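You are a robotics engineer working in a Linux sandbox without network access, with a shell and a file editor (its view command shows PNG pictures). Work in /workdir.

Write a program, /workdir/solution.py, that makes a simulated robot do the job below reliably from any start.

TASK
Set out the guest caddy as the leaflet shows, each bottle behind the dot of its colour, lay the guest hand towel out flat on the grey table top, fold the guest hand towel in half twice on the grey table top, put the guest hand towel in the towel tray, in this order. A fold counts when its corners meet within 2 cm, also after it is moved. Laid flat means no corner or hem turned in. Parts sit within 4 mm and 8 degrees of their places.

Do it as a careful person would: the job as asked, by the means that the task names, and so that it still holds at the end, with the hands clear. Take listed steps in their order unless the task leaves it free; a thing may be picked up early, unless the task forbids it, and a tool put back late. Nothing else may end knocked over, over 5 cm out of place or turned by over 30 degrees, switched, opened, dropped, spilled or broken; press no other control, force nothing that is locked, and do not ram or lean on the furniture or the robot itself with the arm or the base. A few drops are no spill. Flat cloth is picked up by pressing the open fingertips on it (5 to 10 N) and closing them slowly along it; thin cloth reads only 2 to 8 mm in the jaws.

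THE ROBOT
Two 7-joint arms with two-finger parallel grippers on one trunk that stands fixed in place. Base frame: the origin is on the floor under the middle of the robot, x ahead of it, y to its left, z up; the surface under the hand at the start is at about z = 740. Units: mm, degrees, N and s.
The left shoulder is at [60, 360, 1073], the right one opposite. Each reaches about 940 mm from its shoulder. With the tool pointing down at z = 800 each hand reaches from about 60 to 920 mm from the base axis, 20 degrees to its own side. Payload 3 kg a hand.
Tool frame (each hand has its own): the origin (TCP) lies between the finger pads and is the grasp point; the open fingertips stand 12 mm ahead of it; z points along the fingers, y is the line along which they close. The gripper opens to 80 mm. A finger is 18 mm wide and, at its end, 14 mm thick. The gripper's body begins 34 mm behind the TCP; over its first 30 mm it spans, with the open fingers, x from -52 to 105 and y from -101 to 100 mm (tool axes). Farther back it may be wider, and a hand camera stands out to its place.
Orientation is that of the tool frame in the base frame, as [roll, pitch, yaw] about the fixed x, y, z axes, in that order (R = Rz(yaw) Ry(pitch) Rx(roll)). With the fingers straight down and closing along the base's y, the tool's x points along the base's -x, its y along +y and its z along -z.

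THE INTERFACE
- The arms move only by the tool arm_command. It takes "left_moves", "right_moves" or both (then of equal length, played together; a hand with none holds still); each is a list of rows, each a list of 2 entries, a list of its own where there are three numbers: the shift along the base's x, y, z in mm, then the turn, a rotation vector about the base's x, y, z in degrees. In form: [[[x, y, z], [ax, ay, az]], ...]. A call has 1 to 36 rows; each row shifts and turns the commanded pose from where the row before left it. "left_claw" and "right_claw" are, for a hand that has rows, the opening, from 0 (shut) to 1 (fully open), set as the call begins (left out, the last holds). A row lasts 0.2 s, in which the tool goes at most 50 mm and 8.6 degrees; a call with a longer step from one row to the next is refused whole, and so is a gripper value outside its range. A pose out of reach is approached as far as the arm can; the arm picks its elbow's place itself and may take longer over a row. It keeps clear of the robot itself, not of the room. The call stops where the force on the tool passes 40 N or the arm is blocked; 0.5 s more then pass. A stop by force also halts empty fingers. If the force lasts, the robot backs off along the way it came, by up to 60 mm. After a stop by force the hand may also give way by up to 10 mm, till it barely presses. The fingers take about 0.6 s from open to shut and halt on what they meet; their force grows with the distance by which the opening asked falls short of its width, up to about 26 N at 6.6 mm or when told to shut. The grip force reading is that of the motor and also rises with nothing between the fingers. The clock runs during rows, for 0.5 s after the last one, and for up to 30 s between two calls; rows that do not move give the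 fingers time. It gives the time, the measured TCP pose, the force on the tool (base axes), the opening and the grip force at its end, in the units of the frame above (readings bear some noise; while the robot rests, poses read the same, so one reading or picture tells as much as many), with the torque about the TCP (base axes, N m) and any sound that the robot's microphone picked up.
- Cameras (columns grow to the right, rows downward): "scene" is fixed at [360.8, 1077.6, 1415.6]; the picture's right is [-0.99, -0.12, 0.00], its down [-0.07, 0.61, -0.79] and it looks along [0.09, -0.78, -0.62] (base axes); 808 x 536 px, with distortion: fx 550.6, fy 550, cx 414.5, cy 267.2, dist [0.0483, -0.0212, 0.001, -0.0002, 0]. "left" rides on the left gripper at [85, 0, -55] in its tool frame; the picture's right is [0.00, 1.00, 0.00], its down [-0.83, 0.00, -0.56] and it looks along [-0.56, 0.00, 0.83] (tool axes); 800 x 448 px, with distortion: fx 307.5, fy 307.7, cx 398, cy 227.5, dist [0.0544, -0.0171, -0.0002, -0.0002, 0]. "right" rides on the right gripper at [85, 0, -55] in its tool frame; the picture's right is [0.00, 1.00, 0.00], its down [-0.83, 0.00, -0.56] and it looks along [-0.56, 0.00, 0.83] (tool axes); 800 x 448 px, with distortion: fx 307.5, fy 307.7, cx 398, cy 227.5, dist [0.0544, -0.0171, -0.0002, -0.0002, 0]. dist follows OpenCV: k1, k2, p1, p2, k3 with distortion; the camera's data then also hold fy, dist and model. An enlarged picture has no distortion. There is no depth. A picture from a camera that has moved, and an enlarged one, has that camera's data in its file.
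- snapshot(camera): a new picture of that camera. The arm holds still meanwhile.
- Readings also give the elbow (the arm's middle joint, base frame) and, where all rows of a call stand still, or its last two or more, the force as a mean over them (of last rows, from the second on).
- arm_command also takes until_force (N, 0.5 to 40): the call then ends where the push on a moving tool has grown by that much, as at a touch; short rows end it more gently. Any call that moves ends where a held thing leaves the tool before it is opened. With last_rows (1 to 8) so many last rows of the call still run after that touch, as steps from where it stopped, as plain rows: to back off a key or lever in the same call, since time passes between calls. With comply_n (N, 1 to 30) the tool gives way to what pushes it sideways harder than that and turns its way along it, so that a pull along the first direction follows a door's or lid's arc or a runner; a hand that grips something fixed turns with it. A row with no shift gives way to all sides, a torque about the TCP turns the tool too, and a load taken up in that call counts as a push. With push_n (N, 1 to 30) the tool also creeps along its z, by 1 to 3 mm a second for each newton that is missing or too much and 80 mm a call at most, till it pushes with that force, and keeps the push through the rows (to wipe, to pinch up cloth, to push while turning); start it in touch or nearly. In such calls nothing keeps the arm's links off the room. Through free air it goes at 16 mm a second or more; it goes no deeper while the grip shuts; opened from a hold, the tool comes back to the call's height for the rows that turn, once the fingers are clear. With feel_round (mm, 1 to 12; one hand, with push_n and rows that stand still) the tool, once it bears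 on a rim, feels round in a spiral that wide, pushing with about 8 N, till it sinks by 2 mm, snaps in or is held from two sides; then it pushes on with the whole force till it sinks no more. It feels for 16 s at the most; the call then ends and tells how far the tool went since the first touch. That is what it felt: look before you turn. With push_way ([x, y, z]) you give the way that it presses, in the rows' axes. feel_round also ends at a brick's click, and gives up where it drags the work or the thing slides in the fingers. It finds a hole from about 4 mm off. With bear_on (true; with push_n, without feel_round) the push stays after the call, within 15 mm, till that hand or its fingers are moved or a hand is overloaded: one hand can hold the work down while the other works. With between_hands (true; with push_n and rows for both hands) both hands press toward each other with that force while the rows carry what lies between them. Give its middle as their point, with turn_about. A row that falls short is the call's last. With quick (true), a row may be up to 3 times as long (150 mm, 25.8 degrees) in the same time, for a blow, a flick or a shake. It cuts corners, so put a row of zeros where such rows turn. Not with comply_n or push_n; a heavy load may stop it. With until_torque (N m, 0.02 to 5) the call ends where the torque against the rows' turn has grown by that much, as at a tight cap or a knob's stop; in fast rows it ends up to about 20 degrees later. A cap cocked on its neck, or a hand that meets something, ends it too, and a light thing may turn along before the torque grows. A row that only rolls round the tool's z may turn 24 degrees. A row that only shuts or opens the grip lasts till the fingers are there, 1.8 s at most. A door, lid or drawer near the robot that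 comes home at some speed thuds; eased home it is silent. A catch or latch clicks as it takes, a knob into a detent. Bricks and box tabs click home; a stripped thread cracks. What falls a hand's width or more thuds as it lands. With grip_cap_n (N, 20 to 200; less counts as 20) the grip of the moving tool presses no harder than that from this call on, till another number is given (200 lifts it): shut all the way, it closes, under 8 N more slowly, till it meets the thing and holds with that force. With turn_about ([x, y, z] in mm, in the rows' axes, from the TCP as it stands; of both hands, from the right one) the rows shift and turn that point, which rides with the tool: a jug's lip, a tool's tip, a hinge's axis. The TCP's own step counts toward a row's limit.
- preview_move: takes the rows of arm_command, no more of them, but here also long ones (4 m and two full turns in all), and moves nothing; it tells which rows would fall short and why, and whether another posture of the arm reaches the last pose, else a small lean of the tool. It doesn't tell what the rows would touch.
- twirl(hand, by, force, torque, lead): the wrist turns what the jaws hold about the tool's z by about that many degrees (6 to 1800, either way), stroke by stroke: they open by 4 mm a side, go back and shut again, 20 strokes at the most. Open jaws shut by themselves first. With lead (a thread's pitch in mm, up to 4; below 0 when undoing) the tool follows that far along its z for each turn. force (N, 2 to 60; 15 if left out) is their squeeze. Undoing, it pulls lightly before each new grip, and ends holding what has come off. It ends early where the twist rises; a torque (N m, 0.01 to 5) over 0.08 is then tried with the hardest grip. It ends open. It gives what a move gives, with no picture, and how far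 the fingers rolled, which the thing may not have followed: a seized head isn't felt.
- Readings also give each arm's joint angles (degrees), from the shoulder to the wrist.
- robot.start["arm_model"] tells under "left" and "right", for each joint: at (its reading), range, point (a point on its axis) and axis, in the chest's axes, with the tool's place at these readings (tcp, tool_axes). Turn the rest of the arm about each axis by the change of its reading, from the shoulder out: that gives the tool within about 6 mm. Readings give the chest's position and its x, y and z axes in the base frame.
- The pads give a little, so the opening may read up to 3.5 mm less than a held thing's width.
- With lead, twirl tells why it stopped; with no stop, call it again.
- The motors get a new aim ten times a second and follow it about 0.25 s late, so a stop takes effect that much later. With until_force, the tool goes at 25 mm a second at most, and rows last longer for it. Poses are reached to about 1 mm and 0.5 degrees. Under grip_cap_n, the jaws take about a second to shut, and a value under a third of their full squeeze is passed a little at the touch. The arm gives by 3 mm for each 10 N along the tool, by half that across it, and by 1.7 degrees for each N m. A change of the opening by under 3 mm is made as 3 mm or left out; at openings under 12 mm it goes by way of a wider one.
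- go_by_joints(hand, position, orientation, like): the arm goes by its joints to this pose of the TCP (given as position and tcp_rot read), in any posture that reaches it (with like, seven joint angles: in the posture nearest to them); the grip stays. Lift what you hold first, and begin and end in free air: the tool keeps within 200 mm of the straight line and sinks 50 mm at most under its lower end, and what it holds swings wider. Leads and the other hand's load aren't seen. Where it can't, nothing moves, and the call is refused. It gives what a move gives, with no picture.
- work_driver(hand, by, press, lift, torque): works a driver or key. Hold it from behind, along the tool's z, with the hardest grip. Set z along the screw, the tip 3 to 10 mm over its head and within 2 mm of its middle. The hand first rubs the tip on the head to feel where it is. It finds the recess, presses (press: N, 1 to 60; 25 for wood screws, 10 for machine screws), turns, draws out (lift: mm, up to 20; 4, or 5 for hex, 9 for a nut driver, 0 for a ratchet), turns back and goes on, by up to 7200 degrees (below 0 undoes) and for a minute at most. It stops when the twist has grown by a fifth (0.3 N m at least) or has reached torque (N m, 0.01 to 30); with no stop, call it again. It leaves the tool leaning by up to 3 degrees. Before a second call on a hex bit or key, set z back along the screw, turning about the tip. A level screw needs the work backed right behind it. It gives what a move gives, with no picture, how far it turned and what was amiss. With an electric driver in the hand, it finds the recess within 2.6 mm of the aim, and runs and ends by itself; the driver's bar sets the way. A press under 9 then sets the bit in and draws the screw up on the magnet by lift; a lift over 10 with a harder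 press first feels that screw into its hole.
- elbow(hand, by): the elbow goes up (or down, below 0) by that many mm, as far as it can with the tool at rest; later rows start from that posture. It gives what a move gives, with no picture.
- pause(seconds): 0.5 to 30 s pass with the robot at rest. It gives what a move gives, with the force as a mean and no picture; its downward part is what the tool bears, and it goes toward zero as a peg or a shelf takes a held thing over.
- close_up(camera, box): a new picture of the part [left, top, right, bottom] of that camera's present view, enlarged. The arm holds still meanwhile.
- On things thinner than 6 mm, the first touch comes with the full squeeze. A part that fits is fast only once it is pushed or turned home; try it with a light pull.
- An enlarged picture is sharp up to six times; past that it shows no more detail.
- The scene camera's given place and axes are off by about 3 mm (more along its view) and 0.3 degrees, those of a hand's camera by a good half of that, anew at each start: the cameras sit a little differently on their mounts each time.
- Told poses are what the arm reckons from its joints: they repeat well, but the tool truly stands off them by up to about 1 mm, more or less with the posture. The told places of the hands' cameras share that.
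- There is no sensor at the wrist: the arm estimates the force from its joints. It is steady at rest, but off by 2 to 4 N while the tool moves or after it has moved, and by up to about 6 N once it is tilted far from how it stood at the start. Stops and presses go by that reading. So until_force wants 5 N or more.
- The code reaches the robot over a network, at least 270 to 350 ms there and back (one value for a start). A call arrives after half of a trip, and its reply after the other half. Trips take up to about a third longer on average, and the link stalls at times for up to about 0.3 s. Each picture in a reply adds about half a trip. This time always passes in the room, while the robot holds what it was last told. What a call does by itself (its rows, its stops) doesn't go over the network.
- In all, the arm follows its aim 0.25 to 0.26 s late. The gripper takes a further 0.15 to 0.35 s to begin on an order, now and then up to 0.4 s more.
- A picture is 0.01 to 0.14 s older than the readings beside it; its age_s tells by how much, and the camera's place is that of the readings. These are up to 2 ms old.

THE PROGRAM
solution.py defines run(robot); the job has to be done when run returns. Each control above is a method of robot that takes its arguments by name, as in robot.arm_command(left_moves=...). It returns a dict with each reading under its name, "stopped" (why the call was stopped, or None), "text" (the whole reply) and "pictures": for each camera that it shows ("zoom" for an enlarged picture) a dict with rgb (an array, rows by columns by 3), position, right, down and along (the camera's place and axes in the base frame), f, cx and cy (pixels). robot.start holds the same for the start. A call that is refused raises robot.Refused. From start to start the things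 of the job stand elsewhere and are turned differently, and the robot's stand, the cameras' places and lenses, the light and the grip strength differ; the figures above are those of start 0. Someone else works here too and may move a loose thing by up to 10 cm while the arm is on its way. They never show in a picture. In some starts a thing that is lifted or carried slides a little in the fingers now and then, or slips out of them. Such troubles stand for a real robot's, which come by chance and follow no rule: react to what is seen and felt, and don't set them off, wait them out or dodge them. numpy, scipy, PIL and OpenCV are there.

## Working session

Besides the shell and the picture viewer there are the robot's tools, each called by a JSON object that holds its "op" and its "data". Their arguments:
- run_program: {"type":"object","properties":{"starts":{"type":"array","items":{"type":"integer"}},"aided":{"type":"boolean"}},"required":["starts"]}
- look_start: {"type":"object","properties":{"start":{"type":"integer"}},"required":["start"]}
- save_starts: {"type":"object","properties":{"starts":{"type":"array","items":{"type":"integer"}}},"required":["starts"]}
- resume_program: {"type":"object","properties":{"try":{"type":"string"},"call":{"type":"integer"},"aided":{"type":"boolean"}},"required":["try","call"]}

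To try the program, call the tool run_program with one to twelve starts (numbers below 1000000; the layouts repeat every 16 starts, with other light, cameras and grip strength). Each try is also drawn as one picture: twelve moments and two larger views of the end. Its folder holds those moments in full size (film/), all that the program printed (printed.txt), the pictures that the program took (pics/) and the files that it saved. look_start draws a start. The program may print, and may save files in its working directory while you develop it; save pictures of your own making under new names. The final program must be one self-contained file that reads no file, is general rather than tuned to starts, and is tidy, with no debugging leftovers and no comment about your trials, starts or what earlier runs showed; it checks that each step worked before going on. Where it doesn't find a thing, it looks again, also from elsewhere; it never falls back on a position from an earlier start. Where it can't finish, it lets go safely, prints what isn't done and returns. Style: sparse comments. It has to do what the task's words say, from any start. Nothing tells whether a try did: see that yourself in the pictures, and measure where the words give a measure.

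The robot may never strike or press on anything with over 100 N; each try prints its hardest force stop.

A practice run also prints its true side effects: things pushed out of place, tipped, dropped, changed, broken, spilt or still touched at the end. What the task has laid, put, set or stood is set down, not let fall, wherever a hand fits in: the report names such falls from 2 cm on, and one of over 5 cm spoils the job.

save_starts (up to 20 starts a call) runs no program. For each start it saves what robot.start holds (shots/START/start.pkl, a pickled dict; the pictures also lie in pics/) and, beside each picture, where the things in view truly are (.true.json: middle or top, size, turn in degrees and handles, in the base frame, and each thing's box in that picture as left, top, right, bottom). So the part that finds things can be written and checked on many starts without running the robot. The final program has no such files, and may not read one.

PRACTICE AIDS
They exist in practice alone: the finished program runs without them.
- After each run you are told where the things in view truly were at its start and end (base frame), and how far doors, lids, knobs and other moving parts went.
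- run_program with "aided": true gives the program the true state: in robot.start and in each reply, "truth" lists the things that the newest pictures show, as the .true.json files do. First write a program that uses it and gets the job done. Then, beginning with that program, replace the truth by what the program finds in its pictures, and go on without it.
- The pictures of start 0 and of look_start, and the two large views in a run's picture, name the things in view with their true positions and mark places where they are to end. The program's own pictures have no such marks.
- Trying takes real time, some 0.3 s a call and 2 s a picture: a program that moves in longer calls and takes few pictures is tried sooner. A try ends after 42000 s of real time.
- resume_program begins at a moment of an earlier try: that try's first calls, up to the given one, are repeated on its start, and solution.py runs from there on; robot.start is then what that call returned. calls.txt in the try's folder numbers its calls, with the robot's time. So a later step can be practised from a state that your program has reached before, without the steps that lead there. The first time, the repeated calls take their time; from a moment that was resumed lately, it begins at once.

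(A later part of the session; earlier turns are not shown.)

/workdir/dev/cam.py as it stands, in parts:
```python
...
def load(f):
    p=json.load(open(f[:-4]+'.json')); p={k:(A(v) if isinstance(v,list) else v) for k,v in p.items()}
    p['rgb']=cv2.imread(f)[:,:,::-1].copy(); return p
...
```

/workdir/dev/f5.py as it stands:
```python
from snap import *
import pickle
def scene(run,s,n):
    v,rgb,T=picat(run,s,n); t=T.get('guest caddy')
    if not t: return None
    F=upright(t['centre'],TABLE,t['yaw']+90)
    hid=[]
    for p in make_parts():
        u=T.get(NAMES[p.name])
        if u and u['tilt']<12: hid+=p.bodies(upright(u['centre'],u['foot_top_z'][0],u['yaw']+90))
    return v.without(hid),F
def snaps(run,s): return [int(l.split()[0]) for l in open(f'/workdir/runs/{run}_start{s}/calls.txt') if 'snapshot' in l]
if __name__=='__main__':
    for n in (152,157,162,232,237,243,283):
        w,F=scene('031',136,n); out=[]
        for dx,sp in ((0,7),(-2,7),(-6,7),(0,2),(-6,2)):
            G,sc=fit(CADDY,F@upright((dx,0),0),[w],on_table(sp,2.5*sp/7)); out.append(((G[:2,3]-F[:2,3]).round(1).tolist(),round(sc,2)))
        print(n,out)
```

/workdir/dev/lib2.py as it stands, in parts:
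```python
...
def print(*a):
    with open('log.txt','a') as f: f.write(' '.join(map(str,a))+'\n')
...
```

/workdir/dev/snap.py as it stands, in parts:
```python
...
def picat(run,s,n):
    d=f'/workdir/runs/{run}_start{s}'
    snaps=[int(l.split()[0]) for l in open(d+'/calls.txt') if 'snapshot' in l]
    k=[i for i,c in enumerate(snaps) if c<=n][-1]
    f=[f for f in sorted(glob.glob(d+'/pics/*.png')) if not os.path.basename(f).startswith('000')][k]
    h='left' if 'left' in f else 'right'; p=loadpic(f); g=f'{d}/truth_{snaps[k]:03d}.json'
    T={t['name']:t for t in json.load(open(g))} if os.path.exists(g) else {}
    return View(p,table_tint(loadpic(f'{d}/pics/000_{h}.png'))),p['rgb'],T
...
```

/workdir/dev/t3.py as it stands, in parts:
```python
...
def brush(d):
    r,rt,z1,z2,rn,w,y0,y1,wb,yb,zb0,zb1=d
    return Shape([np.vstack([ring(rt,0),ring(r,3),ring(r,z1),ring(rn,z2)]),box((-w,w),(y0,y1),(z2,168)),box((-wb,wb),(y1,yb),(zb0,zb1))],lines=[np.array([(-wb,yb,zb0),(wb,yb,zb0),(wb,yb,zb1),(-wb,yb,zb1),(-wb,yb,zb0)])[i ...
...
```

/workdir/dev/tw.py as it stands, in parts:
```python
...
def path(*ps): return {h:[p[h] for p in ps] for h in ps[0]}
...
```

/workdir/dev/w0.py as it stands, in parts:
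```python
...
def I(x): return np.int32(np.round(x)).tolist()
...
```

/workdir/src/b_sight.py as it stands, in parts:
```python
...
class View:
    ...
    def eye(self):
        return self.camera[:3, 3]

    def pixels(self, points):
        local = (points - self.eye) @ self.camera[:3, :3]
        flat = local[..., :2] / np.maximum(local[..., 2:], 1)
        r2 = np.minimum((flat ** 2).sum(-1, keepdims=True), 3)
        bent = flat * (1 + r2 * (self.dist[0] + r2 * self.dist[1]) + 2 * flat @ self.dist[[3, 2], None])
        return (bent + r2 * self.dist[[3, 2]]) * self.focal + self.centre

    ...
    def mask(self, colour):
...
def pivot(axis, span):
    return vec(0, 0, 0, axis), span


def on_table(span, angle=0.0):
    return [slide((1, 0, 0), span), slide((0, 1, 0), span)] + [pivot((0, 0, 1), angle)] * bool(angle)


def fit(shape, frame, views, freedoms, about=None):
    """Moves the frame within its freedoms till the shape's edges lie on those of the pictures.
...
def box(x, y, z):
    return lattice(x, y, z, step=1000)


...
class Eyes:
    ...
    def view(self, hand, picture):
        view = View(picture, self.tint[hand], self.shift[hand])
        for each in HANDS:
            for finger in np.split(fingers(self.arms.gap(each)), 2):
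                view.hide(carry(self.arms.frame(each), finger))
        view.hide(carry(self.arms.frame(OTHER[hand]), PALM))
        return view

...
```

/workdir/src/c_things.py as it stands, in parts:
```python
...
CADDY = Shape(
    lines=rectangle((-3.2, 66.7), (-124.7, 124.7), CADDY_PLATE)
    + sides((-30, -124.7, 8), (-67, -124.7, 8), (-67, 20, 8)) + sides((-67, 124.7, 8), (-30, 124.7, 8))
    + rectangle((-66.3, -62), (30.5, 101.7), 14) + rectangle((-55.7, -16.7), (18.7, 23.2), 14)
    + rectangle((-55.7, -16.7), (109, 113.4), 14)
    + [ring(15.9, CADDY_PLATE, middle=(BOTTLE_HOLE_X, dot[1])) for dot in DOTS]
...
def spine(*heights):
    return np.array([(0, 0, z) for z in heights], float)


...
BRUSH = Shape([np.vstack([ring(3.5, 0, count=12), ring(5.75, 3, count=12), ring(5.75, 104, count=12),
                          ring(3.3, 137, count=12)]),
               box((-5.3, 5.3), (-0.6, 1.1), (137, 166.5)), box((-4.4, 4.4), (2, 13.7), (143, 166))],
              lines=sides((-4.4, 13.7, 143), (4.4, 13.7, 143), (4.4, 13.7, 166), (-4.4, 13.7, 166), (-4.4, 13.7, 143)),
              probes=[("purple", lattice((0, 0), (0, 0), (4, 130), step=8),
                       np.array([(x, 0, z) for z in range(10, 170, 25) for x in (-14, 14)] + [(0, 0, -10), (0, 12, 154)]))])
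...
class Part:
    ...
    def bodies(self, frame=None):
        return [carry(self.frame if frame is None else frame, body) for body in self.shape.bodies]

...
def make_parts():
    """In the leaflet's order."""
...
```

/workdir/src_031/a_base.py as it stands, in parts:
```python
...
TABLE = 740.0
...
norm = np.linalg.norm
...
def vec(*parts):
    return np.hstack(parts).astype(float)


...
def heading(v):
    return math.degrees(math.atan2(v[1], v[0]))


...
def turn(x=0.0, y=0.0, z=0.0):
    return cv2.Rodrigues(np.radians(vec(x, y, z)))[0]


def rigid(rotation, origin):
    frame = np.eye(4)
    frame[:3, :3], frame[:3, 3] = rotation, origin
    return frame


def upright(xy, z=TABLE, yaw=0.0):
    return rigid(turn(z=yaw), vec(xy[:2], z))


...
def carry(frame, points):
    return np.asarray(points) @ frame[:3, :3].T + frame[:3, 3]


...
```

View /workdir/dev/a.png

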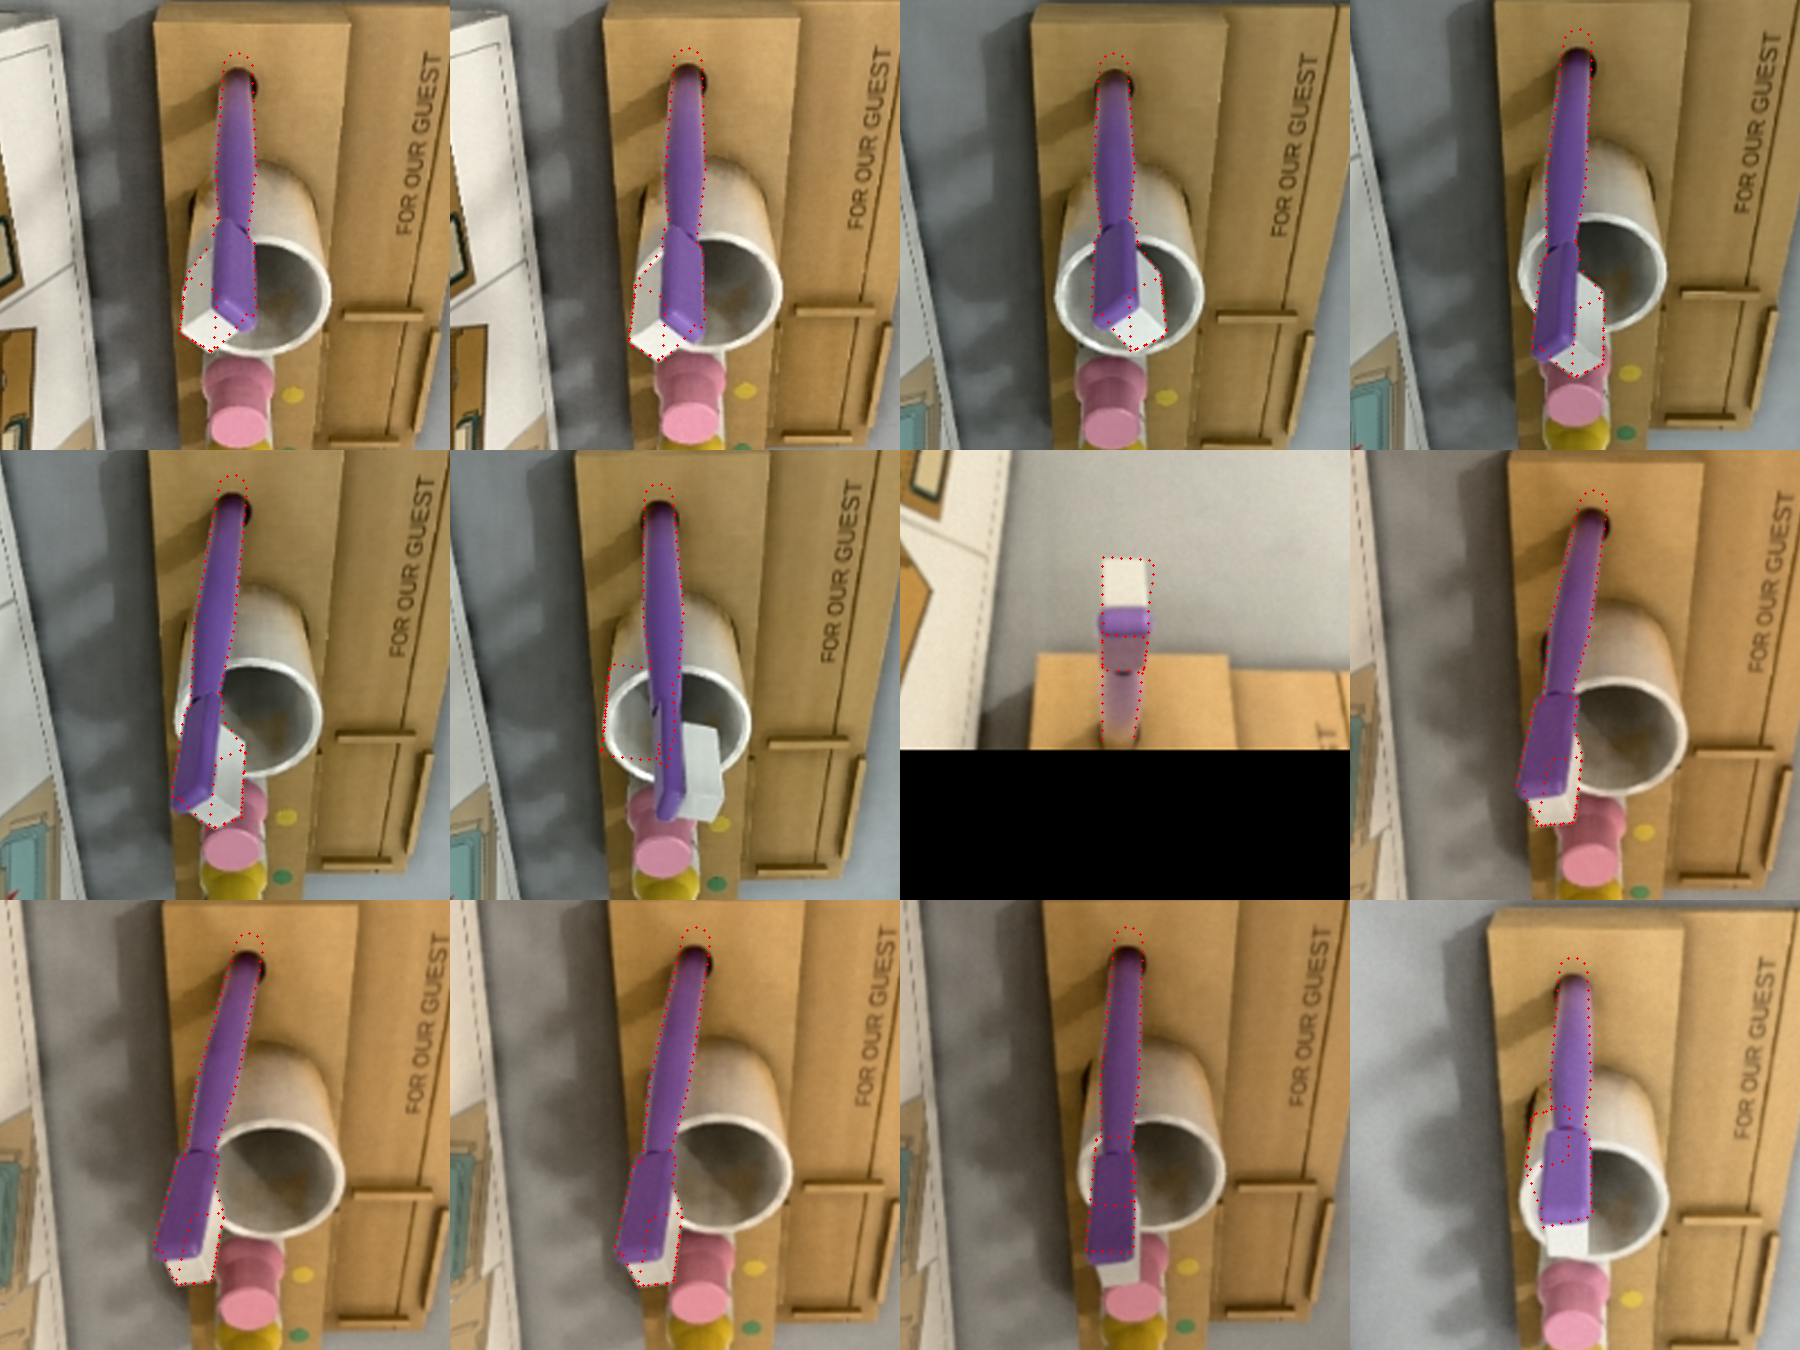

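```bash
cd /workdir/dev; sed -n 1,60p ../src/a_base.py; cat > g5.py <<'E'
from f5 import *
import time,pickle
from scipy.optimize import minimize
parts=make_parts(); brush=parts[4]
D=[]
for run in ('031','030','029','028'):
  for d in sorted(glob.glob(f'/workdir/runs/{run}_start*')):
    s=int(d.split('start')[1])
    for n in snaps(run,s):
        g=f'{d}/truth_{n:03d}.json'
        if not os.path.exists(g): continue
        T={t['name']:t for t in json.load(open(g))}; t=T.get('guest toothbrush'); c=T.get('guest caddy')
        if not t or not c or t['tilt']>12: continue
        F=upright(c['centre'],TABLE,c['yaw']+90); loc=carry(np.linalg.inv(F),t['centre'])
        if norm(loc[:2]-(36.6,-102))>16 or loc[2]>100: continue
        v,rgb,_=picat(run,s,n)
        dist=norm(v.eye-t['centre'])
        if dist>230: continue
        w,F=scene(run,s,n); G,sc=fit(CADDY,F,[w],on_table(7,2.5))
        D.append((run,s,n,v,rgb,t,F,G,loc,dist)); print(run,s,n,I(dist),I(loc),t['yaw']-c['yaw'],t['tilt'],round(sc,2))
pickle.dump([(r,s,n,t,F,G,loc,dist) for r,s,n,v,rgb,t,F,G,loc,dist in D],open('/tmp/brushes.pkl','wb'))
E
timeout 550 python g5.py
```

```text
"""Sets out the guest caddy, then lays out, folds and puts away the guest hand towel.

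A pose is [x, y, z, yaw, lean x, lean y]: the tool points down, is turned by yaw (at 0 its camera
is on the robot's side), and its fingers then lean toward (lean x, lean y) by that many degrees.
"""
import copy
import itertools
import math
from collections import namedtuple

import cv2
import numpy as np
from scipy.spatial import cKDTree
from scipy.spatial.transform import Rotation

TABLE = 740.0
HANDS = ("left", "right")
SIDE = {"left": 1, "right": -1}
OTHER = {"left": "right", "right": "left"}
SHOULDER = {"left": np.array([60.0, 360, 1073]), "right": np.array([60.0, -360, 1073])}
CAMERA_AT = np.array([85.0, 0, -55])
FINGERTIP = 12.0
DOWNWARD = np.diag([-1.0, 1, -1])
STILL = [[0, 0, 0], [0, 0, 0]]
norm = np.linalg.norm


class GiveUp(Exception):
    """A step can't be finished."""


# ---------------------------------------------------------------- geometry

def vec(*parts):
    return np.hstack(parts).astype(float)


def unit(v):
    return v / np.maximum(norm(v, axis=-1, keepdims=True), 1e-9)


def heading(v):
    return math.degrees(math.atan2(v[1], v[0]))


def way(angle):
    angle = np.radians(angle)
    return np.stack([np.cos(angle), np.sin(angle)], -1)


def left_of(v):
    return np.stack([-v[..., 1], v[..., 0]], -1)


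def wrap(angle, middle=0.0, span=360.0):
    return (angle - middle + span / 2) % span - span / 2 + middle


def turn(x=0.0, y=0.0, z=0.0):
    return cv2.Rodrigues(np.radians(vec(x, y, z)))[0]
031 128 193 218 [36, -95, 92] 2.0 3 0.68
031 128 211 217 [38, -99, 92] 0.0 0 0.69
031 130 215 217 [38, -99, 92] 3.0 1 0.7
031 131 184 216 [40, -99, 92] -45.0 0 0.73
031 131 194 216 [40, -98, 92] -46.0 2 0.73
031 131 204 216 [40, -100, 92] -46.0 0 0.67
031 131 214 217 [40, -99, 92] -46.0 1 0.73
031 131 224 217 [40, -96, 92] -46.0 2 0.68
031 131 229 229 [40, -96, 92] -46.0 2 0.66
031 132 147 217 [37, -99, 92] 4.0 0 0.69
031 133 267 179 [37, -105, 92] 181.0 0 0.43
031 133 270 103 [37, -105, 92] 181.0 0 0.21
031 133 277 137 [37, -105, 92] 181.0 0 0.37
031 135 138 216 [35, -99, 92] 4.0 0 0.55
031 136 140 218 [35, -98, 92] 5.0 1 0.7
031 138 138 217 [36, -99, 92] 3.0 0 0.69
031 138 169 230 [37, -100, 92] 3.0 0 0.4
031 139 134 218 [35, -96, 92] 5.0 2 0.69
031 139 148 219 [42, -94, 92] 13.0 5 0.67
031 139 162 220 [44, -92, 92] 15.0 8 0.65
031 139 176 221 [41, -91, 92] 15.0 8 0.65
031 139 190 221 [37, -91, 92] 10.0 7 0.7
031 141 175 217 [36, -98, 92] 2.0 0 0.71
031 141 218 191 [37, -98, 92] 2.0 0 0.59
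031 141 223 179 [37, -98, 92] 2.0 0 0.54
031 141 231 203 [37, -98, 92] 2.0 0 0.59
031 141 321 223 [37, -98, 92] 2.0 0 0.63
031 142 208 216 [35, -99, 92] 41.0 0 0.72
031 142 219 219 [38, -93, 92] 46.0 6 0.71
031 142 233 220 [40, -91, 92] 45.0 8 0.71
031 142 251 220 [32, -94, 92] 74.0 7 0.7
031 142 283 202 [32, -94, 92] 75.0 7 0.0
031 142 292 229 [32, -94, 92] 75.0 7 0.41
031 142 297 229 [32, -94, 92] 75.0 7 0.38
031 143 223 217 [37, -98, 92] 3.0 0 0.64
031 143 236 218 [38, -98, 92] 5.0 1 0.64
029 100 160 217 [35, -99, 92] 5.0 0 0.62
029 104 150 217 [37, -100, 92] -2.0 0 0.72
029 109 174 216 [36, -98, 92] 1.0 1 0.69
029 109 217 192 [36, -99, 92] 1.0 0 0.49
029 109 221 178 [36, -99, 92] 1.0 0 0.41
029 109 230 198 [36, -99, 92] 1.0 0 0.57
```

```bash
cd /workdir/dev; cat > g6.py <<'E'
from f5 import *
import time,pickle
from scipy.optimize import minimize
parts=make_parts(); brush=parts[4]
D=[d for d in pickle.load(open('/tmp/brushes.pkl','rb')) if 215<d[7]<222 and d[2] not in (204,214,224)]
V=[picat(*d[:3]) for d in D]
def mk(hx=5.8,hy0=-1.9,hy1=2.1,top=167.5,bx=4.4,by=13.7,bz=(143,166)):
    return [BRUSH.bodies[0][BRUSH.bodies[0][:,2]>2],np.vstack([box((-hx,hx),(hy0+1,hy1-1),(137,top-1)),box((1-hx,hx-1),(hy0,hy1),(137,top-1)),box((1-hx,hx-1),(hy0+1,hy1-1),(137,top))]),box((-bx,bx),(2,by),bz)]
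def painted(view,frame,B,cache):
    Z=2
    if 'm' not in cache:
        px=view.pixels(carry(frame,spine(0,170))); lo=np.int32(px.min(0)-60).clip(0); hi=np.int32(px.max(0)+60)
        crop=np.s_[lo[1]:hi[1],lo[0]:hi[0]]
        purple=np.float32(view.mask('purple')[crop]); white=np.float32((view.saturation[crop]<0.2)&(view.bright[crop]>0.7))
        o=view.open[crop]
        cache['m']=[cv2.resize(a*o,None,fx=Z,fy=Z) for a in (2*purple-1,1.3*white-1)]; cache['lo']=lo
    canvas=np.zeros(cache['m'][0].shape,np.uint8)
    for k in (0,1,2) if carry(np.linalg.inv(frame),view.eye)[1]>2 else (2,0,1):
        cv2.fillConvexPoly(canvas,cv2.convexHull(np.int32(((view.pixels(carry(frame,B[k]))-cache['lo']+.5)*Z-.5)*16)),1+(k==2),shift=4)
    return (cache['m'][0][canvas==1].sum()+cache['m'][1][canvas==2].sum())/Z/Z
def see(view,seat,B):
    about=carry(seat,(0,0,13)); lean=[pivot(a,7) for a in np.eye(3)[:2]]
    f,s0=fit(BRUSH,seat,[view],lean,about); cache={}
    def fr(p): R=turn(p[0],p[1]); return rigid(R,about-R@about)@f@upright((0,0),0,p[2])
    R=[]
    for yaw in range(0,360,45):
        r=minimize(lambda p:-painted(view,fr(p),B,cache),(0,0,yaw),method='Nelder-Mead',options=dict(initial_simplex=vec(0,0,yaw)+np.array([(0,0,0),(2,0,0),(0,2,0),(0,0,20)]),maxfev=60,xatol=.2,fatol=3))
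        R.append((-r.fun,fr(r.x)))
    return sorted(R,key=lambda r:-r[0])
if __name__=='__main__':
  B=mk(); ims=[]
  for (run,s,n,t,F,G,loc,dist),(v,rgb,T) in zip(D,V):
    seat=G@rigid(np.eye(3),brush.seat); t0=time.time(); R=see(v,seat,B); g=R[0][1]; ty=t['yaw']+90-heading(F[:,0])
    print(s,n,'true',I(ty),t['tilt'],I(loc[:2]-(36.6,-102)),'new',I(heading((np.linalg.inv(G)@g)[:,0])),I(carry(np.linalg.inv(seat)@g,(0,4,84))[:2]),[(I(r[0]),I(heading(r[1][:,0]))) for r in R[:5]],round(time.time()-t0,1))
E
timeout 550 python g6.py
```

```text
128 193 true 2 3 [-1, 7] new 2 [-2, 9] [(1472, 2), (1471, 2), (1471, 2), (1471, 2), (1471, 1)] 0.2
128 211 true 0 0 [1, 3] new 0 [0, 5] [(1326, 0), (1326, 3), (1317, 3), (1309, -5), (1282, 3)] 0.2
130 215 true 3 1 [1, 3] new 1 [1, 4] [(1156, 1), (1150, 1), (1146, 0), (1146, 0), (1144, 1)] 0.2
131 184 true -45 0 [3, 3] new -41 [3, 3] [(1204, -41), (1204, -41), (1201, -39), (1201, -41), (1199, -41)] 0.2
131 194 true -46 2 [3, 4] new -41 [3, 5] [(1314, -40), (1314, -40), (1314, -40), (1312, -39), (1312, -40)] 0.2
132 147 true 4 0 [0, 3] new 3 [0, 4] [(1291, 3), (1290, 3), (1289, 3), (1284, 1), (977, -45)] 0.2
135 138 true 4 0 [-2, 3] new 6 [-2, 4] [(1218, 5), (1217, 5), (1134, -25), (1133, -24), (1131, -24)] 0.2
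136 140 true 5 1 [-2, 4] new 6 [-1, 5] [(1343, 6), (1342, 6), (1330, 8), (1264, -23), (1255, -11)] 0.2
138 138 true 3 0 [-1, 3] new 4 [-1, 4] [(1351, 4), (1350, 4), (1349, 5), (1347, 5), (1347, 3)] 0.2
139 134 true 5 2 [-2, 6] new 5 [-2, 7] [(1349, 5), (1349, 4), (1347, 5), (1342, 4), (1339, 2)] 0.2
139 148 true 13 5 [5, 8] new 17 [4, 9] [(1552, 17), (1552, 17), (1552, 17), (1548, 17), (1548, 18)] 0.2
139 162 true 15 8 [7, 10] new 14 [7, 12] [(1733, 14), (1727, 15), (1727, 14), (1726, 13), (1722, 13)] 0.2
139 176 true 15 8 [5, 11] new 16 [4, 12] [(1767, 17), (1765, 14), (1764, 17), (1764, 17), (1763, 14)] 0.2
139 190 true 10 7 [0, 11] new 7 [1, 12] [(1611, 8), (1611, 8), (1610, 8), (1609, 8), (1609, 6)] 0.2
141 175 true 2 0 [-1, 4] new 3 [-1, 5] [(1338, 3), (1336, 3), (1335, 4), (1334, 2), (1331, 1)] 0.2
142 208 true 41 0 [-2, 3] new 40 [-2, 4] [(1247, 40), (1247, 39), (1246, 39), (1240, 37), (966, -46)] 0.2
142 219 true 46 6 [1, 9] new 47 [0, 10] [(1635, 47), (1634, 47), (1632, 46), (1631, 47), (1630, 45)] 0.2
142 233 true 45 8 [3, 11] new 50 [2, 11] [(1647, 50), (1644, 50), (1642, 51), (1641, 49), (1619, 48)] 0.2
142 251 true 74 7 [-4, 8] new 77 [-5, 9] [(1407, 77), (1407, 77), (1407, 77), (1362, 78), (928, -75)] 0.2
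143 223 true 3 0 [0, 4] new 5 [0, 5] [(1407, 5), (1406, 4), (1406, 4), (1406, 4), (1405, 4)] 0.2
143 236 true 5 1 [1, 4] new 3 [0, 6] [(1470, 3), (1469, 3), (1469, 3), (1469, 3), (1468, 3)] 0.2
100 160 true 5 0 [-2, 3] new 5 [-2, 5] [(1351, 5), (1350, 5), (1348, 3), (1347, 4), (1342, 3)] 0.3
104 150 true -2 0 [0, 2] new 0 [0, 4] [(1377, 0), (1374, 0), (1373, -4), (1371, -5), (1371, 0)] 0.3
109 174 true 1 1 [-1, 4] new 3 [-1, 5] [(1395, 4), (1392, 3), (1391, 3), (1389, 4), (1382, -3)] 0.2
```

```bash
cd /workdir; sed -n '125,165p' runs/031_start139/calls.txt | cut -c1-260; grep -n -i -A12 "put_in.*tooth" runs/031_start139/printed.txt | cut -c1-220 | head -60
```

```text
125 236.4 s arm_command
126 237.6 s arm_command
127 238.9 s arm_command
128 241.8 s arm_command
129 243.3 s arm_command
130 245.1 s arm_command
131 247.0 s arm_command
132 247.5 s preview_move
133 250.6 s arm_command
134 250.9 s snapshot
135 251.8 s preview_move
136 253.1 s arm_command
137 254.7 s arm_command
138 257.4 s arm_command
139 258.7 s arm_command
140 259.9 s arm_command
141 261.2 s arm_command
142 263.3 s arm_command
143 264.8 s arm_command
144 266.8 s arm_command
145 268.6 s arm_command
146 269.1 s preview_move
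147 270.4 s arm_command
148 270.8 s snapshot
149 271.6 s preview_move
150 272.7 s arm_command
151 274.2 s arm_command
152 276.9 s arm_command
153 278.2 s arm_command
154 279.4 s arm_command
155 280.7 s arm_command
156 283.0 s arm_command
157 284.5 s arm_command
158 286.3 s arm_command
159 288.4 s arm_command
160 288.9 s preview_move
161 290.2 s arm_command
162 290.6 s snapshot
163 291.5 s preview_move
164 292.5 s arm_command
165 294.0 s arm_command
```

```bash
cd /workdir; sed -n 60,305p src/a_base.py; cat dev/c3.py dev/dbg.py; ls runs/031_start139 | head -20
```

```text
    return cv2.Rodrigues(np.radians(vec(x, y, z)))[0]


def rigid(rotation, origin):
    frame = np.eye(4)
    frame[:3, :3], frame[:3, 3] = rotation, origin
    return frame


def upright(xy, z=TABLE, yaw=0.0):
    return rigid(turn(z=yaw), vec(xy[:2], z))


def stands(frame):
    return frame[2, 2] > 0.7


def carry(frame, points):
    return np.asarray(points) @ frame[:3, :3].T + frame[:3, 3]


def at_height(xy, z):
    xy = np.asarray(xy, float)
    return np.concatenate([xy, np.full(xy.shape[:-1] + (1,), float(z))], -1)


def axes(pose):
    return turn(pose[5], -pose[4]) @ turn(z=pose[3]) @ DOWNWARD


def frame_of(pose):
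    return rigid(axes(pose), pose[:3])


def azimuth(hand, xy):
    return heading(xy[:2] - SHOULDER[hand][:2])


def easy_yaw(hand, xy, yaw, span=360.0):
    """The equivalent yaw nearest to the middle of the last joint's range."""
    return wrap(yaw, azimuth(hand, xy) - 45 * SIDE[hand], span)


def pose_of(hand, frame):
    z = frame[:3, 2]
    lean = unit(z[:2]) * math.degrees(math.atan2(norm(z[:2]), -z[2]))
    yaw = heading((turn(lean[1], -lean[0]).T @ frame[:3, :3] @ DOWNWARD)[:, 0])
    return vec(frame[:3, 3], easy_yaw(hand, frame[:3, 3], yaw), lean)


def moved(pose, xy=(0, 0), z=0.0):
    return pose + vec(xy, z, 0, 0, 0)


def tips_at(xy, z, yaw=0.0, lean=(0, 0)):
    pose = vec(xy, z, yaw, lean)
    pose[:3] -= FINGERTIP * axes(pose)[:, 2]
    return pose


def stretch(hand, pose):
    """Distance from the shoulder to the wrist."""
    z = axes(pose)[:, 2]
    d = SHOULDER[hand] - (pose[:3] - 207 * z)
    along = d @ z
    return math.hypot(along, math.sqrt(max(d @ d - along ** 2, 0)) - 88)


def strain(hand, pose):
    """0 for an easy pose, more toward the arm's limits, infinite beyond them."""
    length = stretch(hand, pose)
    twist = abs(pose[3] - azimuth(hand, pose) + 45 * SIDE[hand])
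    if not 222 < length < 686 or twist > 155:
        return math.inf
    return 0.5 * max(0, 270 - length, length - 640) + 0.3 * max(0, twist - 110) + 2 * max(0, twist - 147)


# ---------------------------------------------------------------- obstacles

class Block:
    """An upright prism on the table: a rectangle, grown by a radius."""

    def __init__(self, middle, top, half=(0, 0), yaw=0.0, radius=0.0):
        self.middle, self.top, self.half, self.radius = vec(middle[:2]), top, vec(half), radius
        self.axes = turn(z=yaw)[:2, :2]

    def beside(self, xy):
        q = np.abs((xy - self.middle) @ self.axes) - self.half
        return norm(np.maximum(q, 0), axis=-1) + np.minimum(q.max(-1), 0) - self.radius

    def distance(self, points, far=40.0):
        points = points[points[:, 2] < self.top + far]
        if not len(points):
            return far
        side, above = self.beside(points[:, :2]), points[:, 2] - self.top
        outside = np.hypot(np.maximum(side, 0), np.maximum(above, 0))
        return (outside + np.minimum(np.maximum(side, above), 0)).min()


class Heap(Block):
    """Discs round these spots."""

    def __init__(self, spots, top, radius):
        super().__init__((0, 0), top, radius=radius)
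        self.spots = cKDTree(spots)

    def beside(self, xy):
        return self.spots.query(xy)[0] - self.radius


def lattice(*spans, step=14.0):
    lines = [np.linspace(a, b, math.ceil(abs(b - a) / step) + 1) for a, b in spans]
    return np.stack(np.meshgrid(*lines, indexing="ij"), -1).reshape(-1, len(spans))


PALM = np.vstack([
    lattice((-20, 20), (-101, 101), (-34, -34)),
    lattice((-24, 24), (-101, 101), (-60, -60), step=24),
    lattice((-32, 32), (-101, 101), (-95, -95), step=32),
    lattice((-52, -28), (-35, 35), (-85, -45), step=24),
    lattice((45, 106), (-21, 21), (-80, -40), step=21),
    *[at_height(r * way(np.arange(0, 360, 30)), z) for r, z in ((50, -105), (55, -150), (62, -200), (62, -250))],
])


def fingers(gap):
    one = np.vstack([lattice((-9, 9), (gap / 2, gap / 2 + thick), (z, z), step=9)
                     for z, thick in ((12, 14), (-5, 15), (-18, 21), (-30, 26))])
    return np.vstack([one, one * (1, -1, 1)])


def crowding(pose, gap, blocks, gripped=(), room=12.0):
    """0 where the hand has room, more as it nears things, infinite where it would touch."""
    frame = frame_of(pose)
    palm, tips = carry(frame, PALM), carry(frame, fingers(gap))
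    if palm[:, 2].min() < TABLE + 4 or tips[:, 2].min() < TABLE + 0.5:
        return math.inf
    whole = np.vstack([palm, tips])
    gaps = np.array([b.distance(whole) for b in blocks] + [b.distance(palm) + 6 for b in gripped] + [room])
    return math.inf if gaps.min() < 0.5 else float(np.sum(np.maximum(room - gaps, 0) ** 2) * 40 / room ** 2)


# ---------------------------------------------------------------- arms

class Arms:
    def __init__(self, robot):
        self.robot, self.now = robot, robot.start

    def frame(self, hand):
        rotation = Rotation.from_euler("xyz", self.now[hand + "_tcp_rot"], degrees=True)
        return rigid(rotation.as_matrix(), self.now[hand + "_position"])

    def pose(self, hand):
        return pose_of(hand, self.frame(hand))

    def gap(self, hand):
        return self.now[hand + "_finger_gap"]

    def rows(self, paths, step, swing):
        """Rows that take each hand through its list of poses, all hands in time."""
        paths = {hand: [self.pose(hand), *path] for hand, path in paths.items()}
        rows = {hand: [] for hand in paths}
        for legs in zip(*[zip(path, path[1:]) for path in paths.values()]):
            count = max(math.ceil(max(norm((b - a)[:3]) / step, (abs(b[3] - a[3]) + norm((b - a)[4:])) / swing, 1))
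                        for a, b in legs)
            for hand, (a, b) in zip(paths, legs):
                poses = np.linspace(a, b, count + 1)
                for p, q in zip(poses, poses[1:]):
                    spin = Rotation.from_matrix(axes(q) @ axes(p).T).as_rotvec(degrees=True)
                    rows[hand].append([(q - p)[:3].tolist(), spin.tolist()])
        return rows

    def command(self, rows, gap=None, **options):
        for hand, moves in rows.items():
            options[hand + "_moves"] = moves
            if gap is not None:
                options[hand + "_claw"] = min(gap, 80) / 80
        self.now = self.robot.arm_command(**options)
        return not self.now["stopped"]

    def hold(self, hands, rows=1, gap=None, **options):
        return self.command({hand: [STILL] * rows for hand in hands}, gap, **options)

    def follow(self, paths, step=48.0, gap=None, **options):
        """True if the hands went all the way."""
        rows = self.rows(paths, step, 8.4)
        for i in range(0, max(map(len, rows.values())), 36):
            if not self.command({hand: moves[i:i + 36] for hand, moves in rows.items()}, gap, **options):
                return False
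        if self.lag(paths) > 2.5 and not options:
            self.hold(paths)
        return self.lag(paths) < 8

    def lag(self, paths):
        return max(norm((self.pose(hand) - path[-1])[:3]) for hand, path in paths.items())

    def move(self, hand, *poses, **options):
        return self.follow({hand: poses}, **options)

    def settle(self, hand, pose):
        for _ in range(3):
            error = self.pose(hand) - pose
            if norm(error[:3]) < 0.4 and norm(error[3:]) < 0.4:
                break
            self.move(hand, pose, pose)

    def route(self, hand, start, goal, height):
        """Up, round the shoulder at no less than that height, and down."""
        first, last = start.copy(), goal.copy()
        first[2], last[2] = max(start[2], height), max(goal[2], height)
        shoulder = SHOULDER[hand][:2]
        path = []
        for share in np.linspace(0, 1, math.ceil(norm((last - first)[:2]) / 140) + 1)[1:]:
            pose = first + share * (last - first)
            radius = np.interp(share, (0, 1), [norm(p[:2] - shoulder) for p in (first, last)])
            angle = np.interp(share, (0, 1), [azimuth(hand, p) for p in (first, last)])
            pose[:2] = shoulder + radius * way(angle)
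            path.append(pose)
        return [first] * bool(first[2] > start[2] + 1) + path + [goal] * bool(last[2] > goal[2] or not path)

    def travel(self, hand, goal, height=890.0, **options):
        if self.move(hand, *self.route(hand, self.pose(hand), goal, height), **options):
            return True
        return not self.now["stopped"] and min(self.pose(hand)[2], goal[2]) >= height and self.by_joints(hand, goal)

    def by_joints(self, hand, goal, **options):
        turns = Rotation.from_matrix(axes(goal)).as_euler("xyz", degrees=True)
        try:
            self.now = self.robot.go_by_joints(hand=hand, position=goal[:3].tolist(), orientation=turns.tolist(), **options)
        except self.robot.Refused:
            return False
        return self.lag({hand: [goal]}) < 8

    def routes(self, goals, height):
        paths = {hand: self.route(hand, self.pose(hand), goal, height) for hand, goal in goals.items()}
        return {hand: path + path[-1:] * (max(map(len, paths.values())) - len(path)) for hand, path in paths.items()}

    def can_follow(self, paths):
        rows = self.rows(paths, 400, 60)
        try:
            reply = self.robot.preview_move(**{hand + "_moves": moves for hand, moves in rows.items()})
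        except self.robot.Refused:
            return False
        return "every row is in reach" in reply["text"]


NAMES={'green bottle':'guest shampoo bottle','yellow bottle':'guest conditioner bottle','pink bottle':'guest lotion bottle','beaker':'guest beaker','toothbrush':'guest toothbrush','soap dish':'guest soap dish','soap':'guest soap'}
SPY=None
def short(a):
    if isinstance(a,Part): return a.name
    if isinstance(a,Plan): return f'Plan({a.cost:.0f} {a.hand} {a.pick.round()} {a.place.round()})'
    if isinstance(a,np.ndarray) and a.shape==(4,4): return f'F{a[:3,3]}{Rotation.from_matrix(a[:3,:3]).as_euler("xyz",degrees=True)}'
    if isinstance(a,(View,Shape)): return '.'
    if isinstance(a,(list,tuple)): return '['+' '.join(map(short,a[:4]))+']'
    if isinstance(a,(float,np.floating)): return f'{a:.2f}'
    return str(a)
def tr(n):
    t=SPY.truth.get(NAMES.get(n,n)); return t and f"T{t['centre'][:2]} z{t['foot_top_z'][0]} tilt{t['tilt']} yaw{t['yaw']}"+('' if NAMES.get(n,n) in SPY.seen else '?')
LAST=[]
_fit=fit
def fit(*a,**k):
    r=_fit(*a,**k); LAST.append(round(r[1],2)); return r
def trace(cls,name,extra=lambda s,*a:'',args=True):
    f=getattr(cls,name)
    def g(s,*a,**k):
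        n=len(LAST); t0=time.process_time(); r=f(s,*a,**k); dt=time.process_time()-t0
        log(SPY.n,SPY.t,name,*(short(x) for x in a if args or isinstance(x,Part)),'->',short(r),LAST[n:][:5] or '',extra(s,*a),f'cpu{dt:.0f}' if dt>2 else ''); return r
    setattr(cls,name,g)
def err(s,p,*a):
    t=SPY.truth.get(NAMES[p.name]); return 'None '+str(tr(p.name)) if p.frame is None or not t else f'err{p.middle()-t["centre"]}'
def trace_caddy():
    trace(Caddy,'detect',err); trace(Caddy,'recover',err); trace(Caddy,'carrying_height',args=False); trace(Caddy,'see_brush_in_hole',lambda s,*a:tr('toothbrush')); trace(Caddy,'plan'); trace(Caddy,'pick',lambda s,p,pl:f'gap {s.arms.gap(pl.hand)} {tr(p.name)}',False)
    trace(Caddy,'gauge',lambda s,p,h,held,v:f'from {short(held)} gap {s.arms.gap(h)} {tr(p.name)}',False); trace(Caddy,'gauge_brush',args=False); trace(Caddy,'lower',args=False)
    trace(Caddy,'is_home',lambda s,p,v:f'{tr(p.name)} seat{s.seat(p)[:2,3]} caddy{s.bench.caddy[:2,3]} {tr("guest caddy")}'); trace(Caddy,'set_down',args=False); trace(Caddy,'set_out')
    trace(Bench,'get_bearings',lambda s:f'{short(s.caddy)} {short(s.leaflet)} {short(s.tray)} {s.edge}')
    f=Caddy.refit
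    def refit(s,p,v,**k):
        r=f(s,p,v,**k)
        if not r or v.eye[2]<1100: log(SPY.n,'  refit',p.name,r,LAST[-1],err(s,p))
        return r
    Caddy.refit=refit
    f2=Bench.spot_caddy
    def sc(s,*a):
        n=len(LAST); r=f2(s,*a); t=SPY.truth.get('guest caddy')
        if len(LAST)>n+1 or LAST[-1]<.6: log(SPY.n,'  spot_caddy',r,LAST[n:],t and s.caddy is not None and s.caddy[:2,3]-t['centre'][:2])
        return r
    Bench.spot_caddy=sc
import time
np.set_printoptions(suppress=True,precision=1,linewidth=200)
def log(*a):
    with open('log.txt','a') as f: f.write(' '.join(map(str,a))+'\n')
class Spy:
    def __init__(s,r): s._r=r; s.start=r.start; s.Refused=r.Refused; s.truth={}; s.n=0; s.t=0; s.note(r.start)
    def note(s,r):
        for t in r.get('truth') or []:
            if 'centre' in t or t['name']=='grey table top': s.truth[t['name']]=t
        s.seen=[t['name'] for t in r.get('truth') or []]
    def __getattr__(s,n):
        f=getattr(s._r,n)
        def g(**k):
            try: r=f(**k)
            except s.Refused as e:
                log('  REFUSED',n,e); raise
            s.n+=1; s.t=r.get('t',s.t)
            if 'pictures' in r and r['pictures']:
                s.note(r)
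                if r.get('truth'):
                    import json; json.dump(r['truth'],open(f'truth_{s.n:03d}.json','w'))
            if n=='preview_move':
                if 'every row is' not in r['text']: log('  PREVIEW',s.n,r['text'][:260])
            elif r.get('stopped'): log('  STOP',s.n,s.t,r['stopped'][:160])
            for a in r:
                if 'out of reach' in a: log('  SHORT',s.n,s.t,a,r[a])
            return r
        return g

def guarded(f):
    def run(robot):
        global SPY
        SPY=Spy(robot)
        try: f(SPY)
        except Exception:
            import traceback; log('CRASH',traceback.format_exc()[-900:])
    return run
calls.txt
film
film.png
log.txt
pics
printed.txt
solution.py
truth_004.json
truth_006.json
truth_007.json
truth_010.json
truth_016.json
truth_021.json
truth_030.json
truth_032.json
truth_035.json
truth_044.json
truth_049.json
truth_058.json
truth_060.json
```

```bash
cd /workdir; grep -n "" runs/031_start139/log.txt | sed -n 1,30p | cut -c1-250; cd dev; cat > g7.py <<'E'
from g6 import *
import sys
B=mk(top=168.3)
for (run,s,n,t,F,G,loc,dist),(v,rgb,T) in zip(D,V):
    if s not in (139,142,128): continue
    seat=G@rigid(np.eye(3),brush.seat); g=see(v,seat,B)[0][1]
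    print(s,n,I(loc[:2]-(36.6,-102)),carry(np.linalg.inv(seat)@g,(0,4,84))[:2].round(1).tolist(),'eye',I(v.eye-seat[:3,3]),v.camera[:3,:3].round(2).T.tolist(),t['centre'],T['guest caddy']['centre'])
E
python g7.py
```

```text
1:  STOP 26 51.1 stopped in row 9 (right hand): the force on the tool changed by as much as was asked; the commanded pose now lies on the row's line, as far along as the tool go
2:26 51.1 lower -> 0.49   
3:30 56.5 is_home green bottle . -> True [0.59] T[679.0, -313.0] z748.0 tilt0 yaw-69.0 seat[ 677.  -312.4] 
4:30 56.5 put_in green bottle -> True [0.72, 0.77, 0.69, 0.78, 0.69]  cpu2
5:  STOP 54 97.0 stopped in row 9 (right hand): the force on the tool changed by as much as was asked; the commanded pose now lies on the row's line, as far along as the tool go
6:54 97.0 lower -> -0.04   
7:58 102.5 is_home yellow bottle . -> True [0.63] T[679.0, -355.0] z748.0 tilt0 yaw90.0 seat[ 679.6 -358. ] 
8:58 102.5 put_in yellow bottle -> True [0.72, 0.75, 0.6, 0.75, 0.6]  cpu2
9:  STOP 74 135.5 stopped in row 9 (right hand): the force on the tool changed by as much as was asked; the commanded pose now lies on the row's line, as far along as the tool go
10:74 135.5 lower -> 0.02   
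11:78 140.9 is_home pink bottle . -> True [0.61] T[679.0, -400.0] z748.0 tilt0 yaw-87.0 seat[ 679.4 -401.9] 
12:78 140.9 put_in pink bottle -> True [0.74, 0.63, 0.74, 0.69, 0.48]  cpu3
13:  STOP 98 178.6 stopped in row 9 (right hand): the force on the tool changed by as much as was asked; the commanded pose now lies on the row's line, as far along as the tool go
14:98 178.6 lower -> 0.31   
15:102 183.8 is_home beaker . -> True [0.71] T[671.0, -456.0] z748.0 tilt0 yaw-54.0 seat[ 671.5 -458. ] 
16:102 183.8 put_in beaker -> True [0.71, 0.65, 0.37, 0.37, 0.14]  cpu4
17:  STOP 128 241.8 stopped in row 9 (right hand): the force on the tool changed by as much as was asked; the commanded pose now lies on the row's line, as far along as the tool go
18:128 241.8 lower -> 2.40   
19:190 329.6 put_in toothbrush -> True [0.73, 0.87, 0.0, 0.3, 0.68]  cpu3
20:  STOP 213 371.7 stopped in row 2 (right hand): the force on the tool changed by as much as was asked; the commanded pose now lies on the row's line, as far along as the tool go
21:213 371.7 lower -> 1.77   
22:217 377.2 is_home soap dish . -> True [0.77] T[608.0, -345.0] z748.0 tilt0 yaw-89.0 seat[ 606.2 -344.4] 
23:217 377.2 put_in soap dish -> True [0.64, 0.7, 0.6, 0.72, 0.55]  
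24:  STOP 238 414.8 stopped in row 5 (right hand): the force on the tool changed by as much as was asked; the commanded pose now lies on the row's line, as far along as the tool go
25:238 414.8 lower -> -0.35   
26:242 419.8 is_home soap . -> True [0.78] T[607.0, -344.0] z753.0 tilt0 yaw91.0 seat[ 606.2 -344.7] 
27:242 419.8 put_in soap -> True [0.81, 0.63, 0.57, 0.78, 0.54]  
28:242 419.8 set_out -> [] [0.7, 0.69, 0.7, 0.7, 0.73]  cpu24
29:242 419.8 choose_site -> None  [373.2 -51.8] [573.2 -51.8] 1 edge 337 cpu6
30:244 430.1 look a0.30 [187, 191, 186, 235] [[631, -81, 743], [697, -11, 743], [682, 72, 743], [441, 40, 752]] 0.29 809.0
128 193 [-1, 7] [-1.7, 8.3] eye [1, -85, 282] [[-1.0, -0.0, 0.01], [0.0, 0.83, 0.56], [-0.01, 0.56, -0.83]] [628.0, -255.0, 832.0] [592.0, -160.0, 757.0]
128 211 [1, 3] [-0.0, 4.1] eye [0, -87, 282] [[-1.0, -0.0, 0.0], [-0.0, 0.83, 0.56], [-0.0, 0.56, -0.83]] [630.0, -259.0, 832.0] [592.0, -160.0, 757.0]
139 134 [-2, 6] [-1.8, 6.4] eye [-2, -87, 281] [[-1.0, -0.0, -0.0], [-0.0, 0.83, 0.56], [-0.0, 0.56, -0.83]] [677.0, -506.0, 832.0] [642.0, -410.0, 757.0]
139 148 [5, 8] [3.9, 8.5] eye [1, -88, 282] [[-1.0, -0.0, -0.01], [-0.01, 0.83, 0.56], [0.0, 0.56, -0.83]] [684.0, -504.0, 832.0] [642.0, -410.0, 757.0]
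139 162 [7, 10] [6.4, 11.5] eye [1, -87, 282] [[-1.0, 0.0, 0.0], [0.0, 0.83, 0.56], [-0.0, 0.56, -0.83]] [686.0, -502.0, 832.0] [642.0, -410.0, 757.0]
139 176 [5, 11] [4.6, 12.2] eye [-2, -89, 281] [[-1.0, -0.0, 0.01], [0.0, 0.83, 0.56], [-0.01, 0.56, -0.83]] [687.0, -500.0, 832.0] [644.0, -410.0, 757.0]
139 190 [0, 11] [0.9, 12.2] eye [-1, -90, 282] [[-1.0, -0.02, 0.01], [-0.01, 0.82, 0.57], [-0.01, 0.57, -0.82]] [686.0, -499.0, 832.0] [646.0, -409.0, 757.0]
142 208 [-2, 3] [-2.2, 3.6] eye [2, -83, 282] [[-1.0, -0.0, -0.0], [-0.0, 0.83, 0.56], [-0.0, 0.56, -0.83]] [577.0, -309.0, 832.0] [542.0, -210.0, 757.0]
142 219 [1, 9] [-0.2, 9.9] eye [2, -85, 281] [[-1.0, -0.0, -0.0], [-0.0, 0.83, 0.56], [0.0, 0.56, -0.83]] [580.0, -303.0, 832.0] [542.0, -210.0, 757.0]
142 233 [3, 11] [1.5, 10.7] eye [2, -86, 281] [[-1.0, -0.0, 0.0], [0.0, 0.83, 0.56], [-0.0, 0.56, -0.83]] [582.0, -301.0, 832.0] [542.0, -210.0, 757.0]
142 251 [-4, 8] [-5.1, 9.1] eye [-1, -86, 282] [[-1.0, -0.0, 0.0], [0.0, 0.83, 0.56], [-0.0, 0.56, -0.83]] [578.0, -302.0, 832.0] [544.0, -209.0, 757.0]
```

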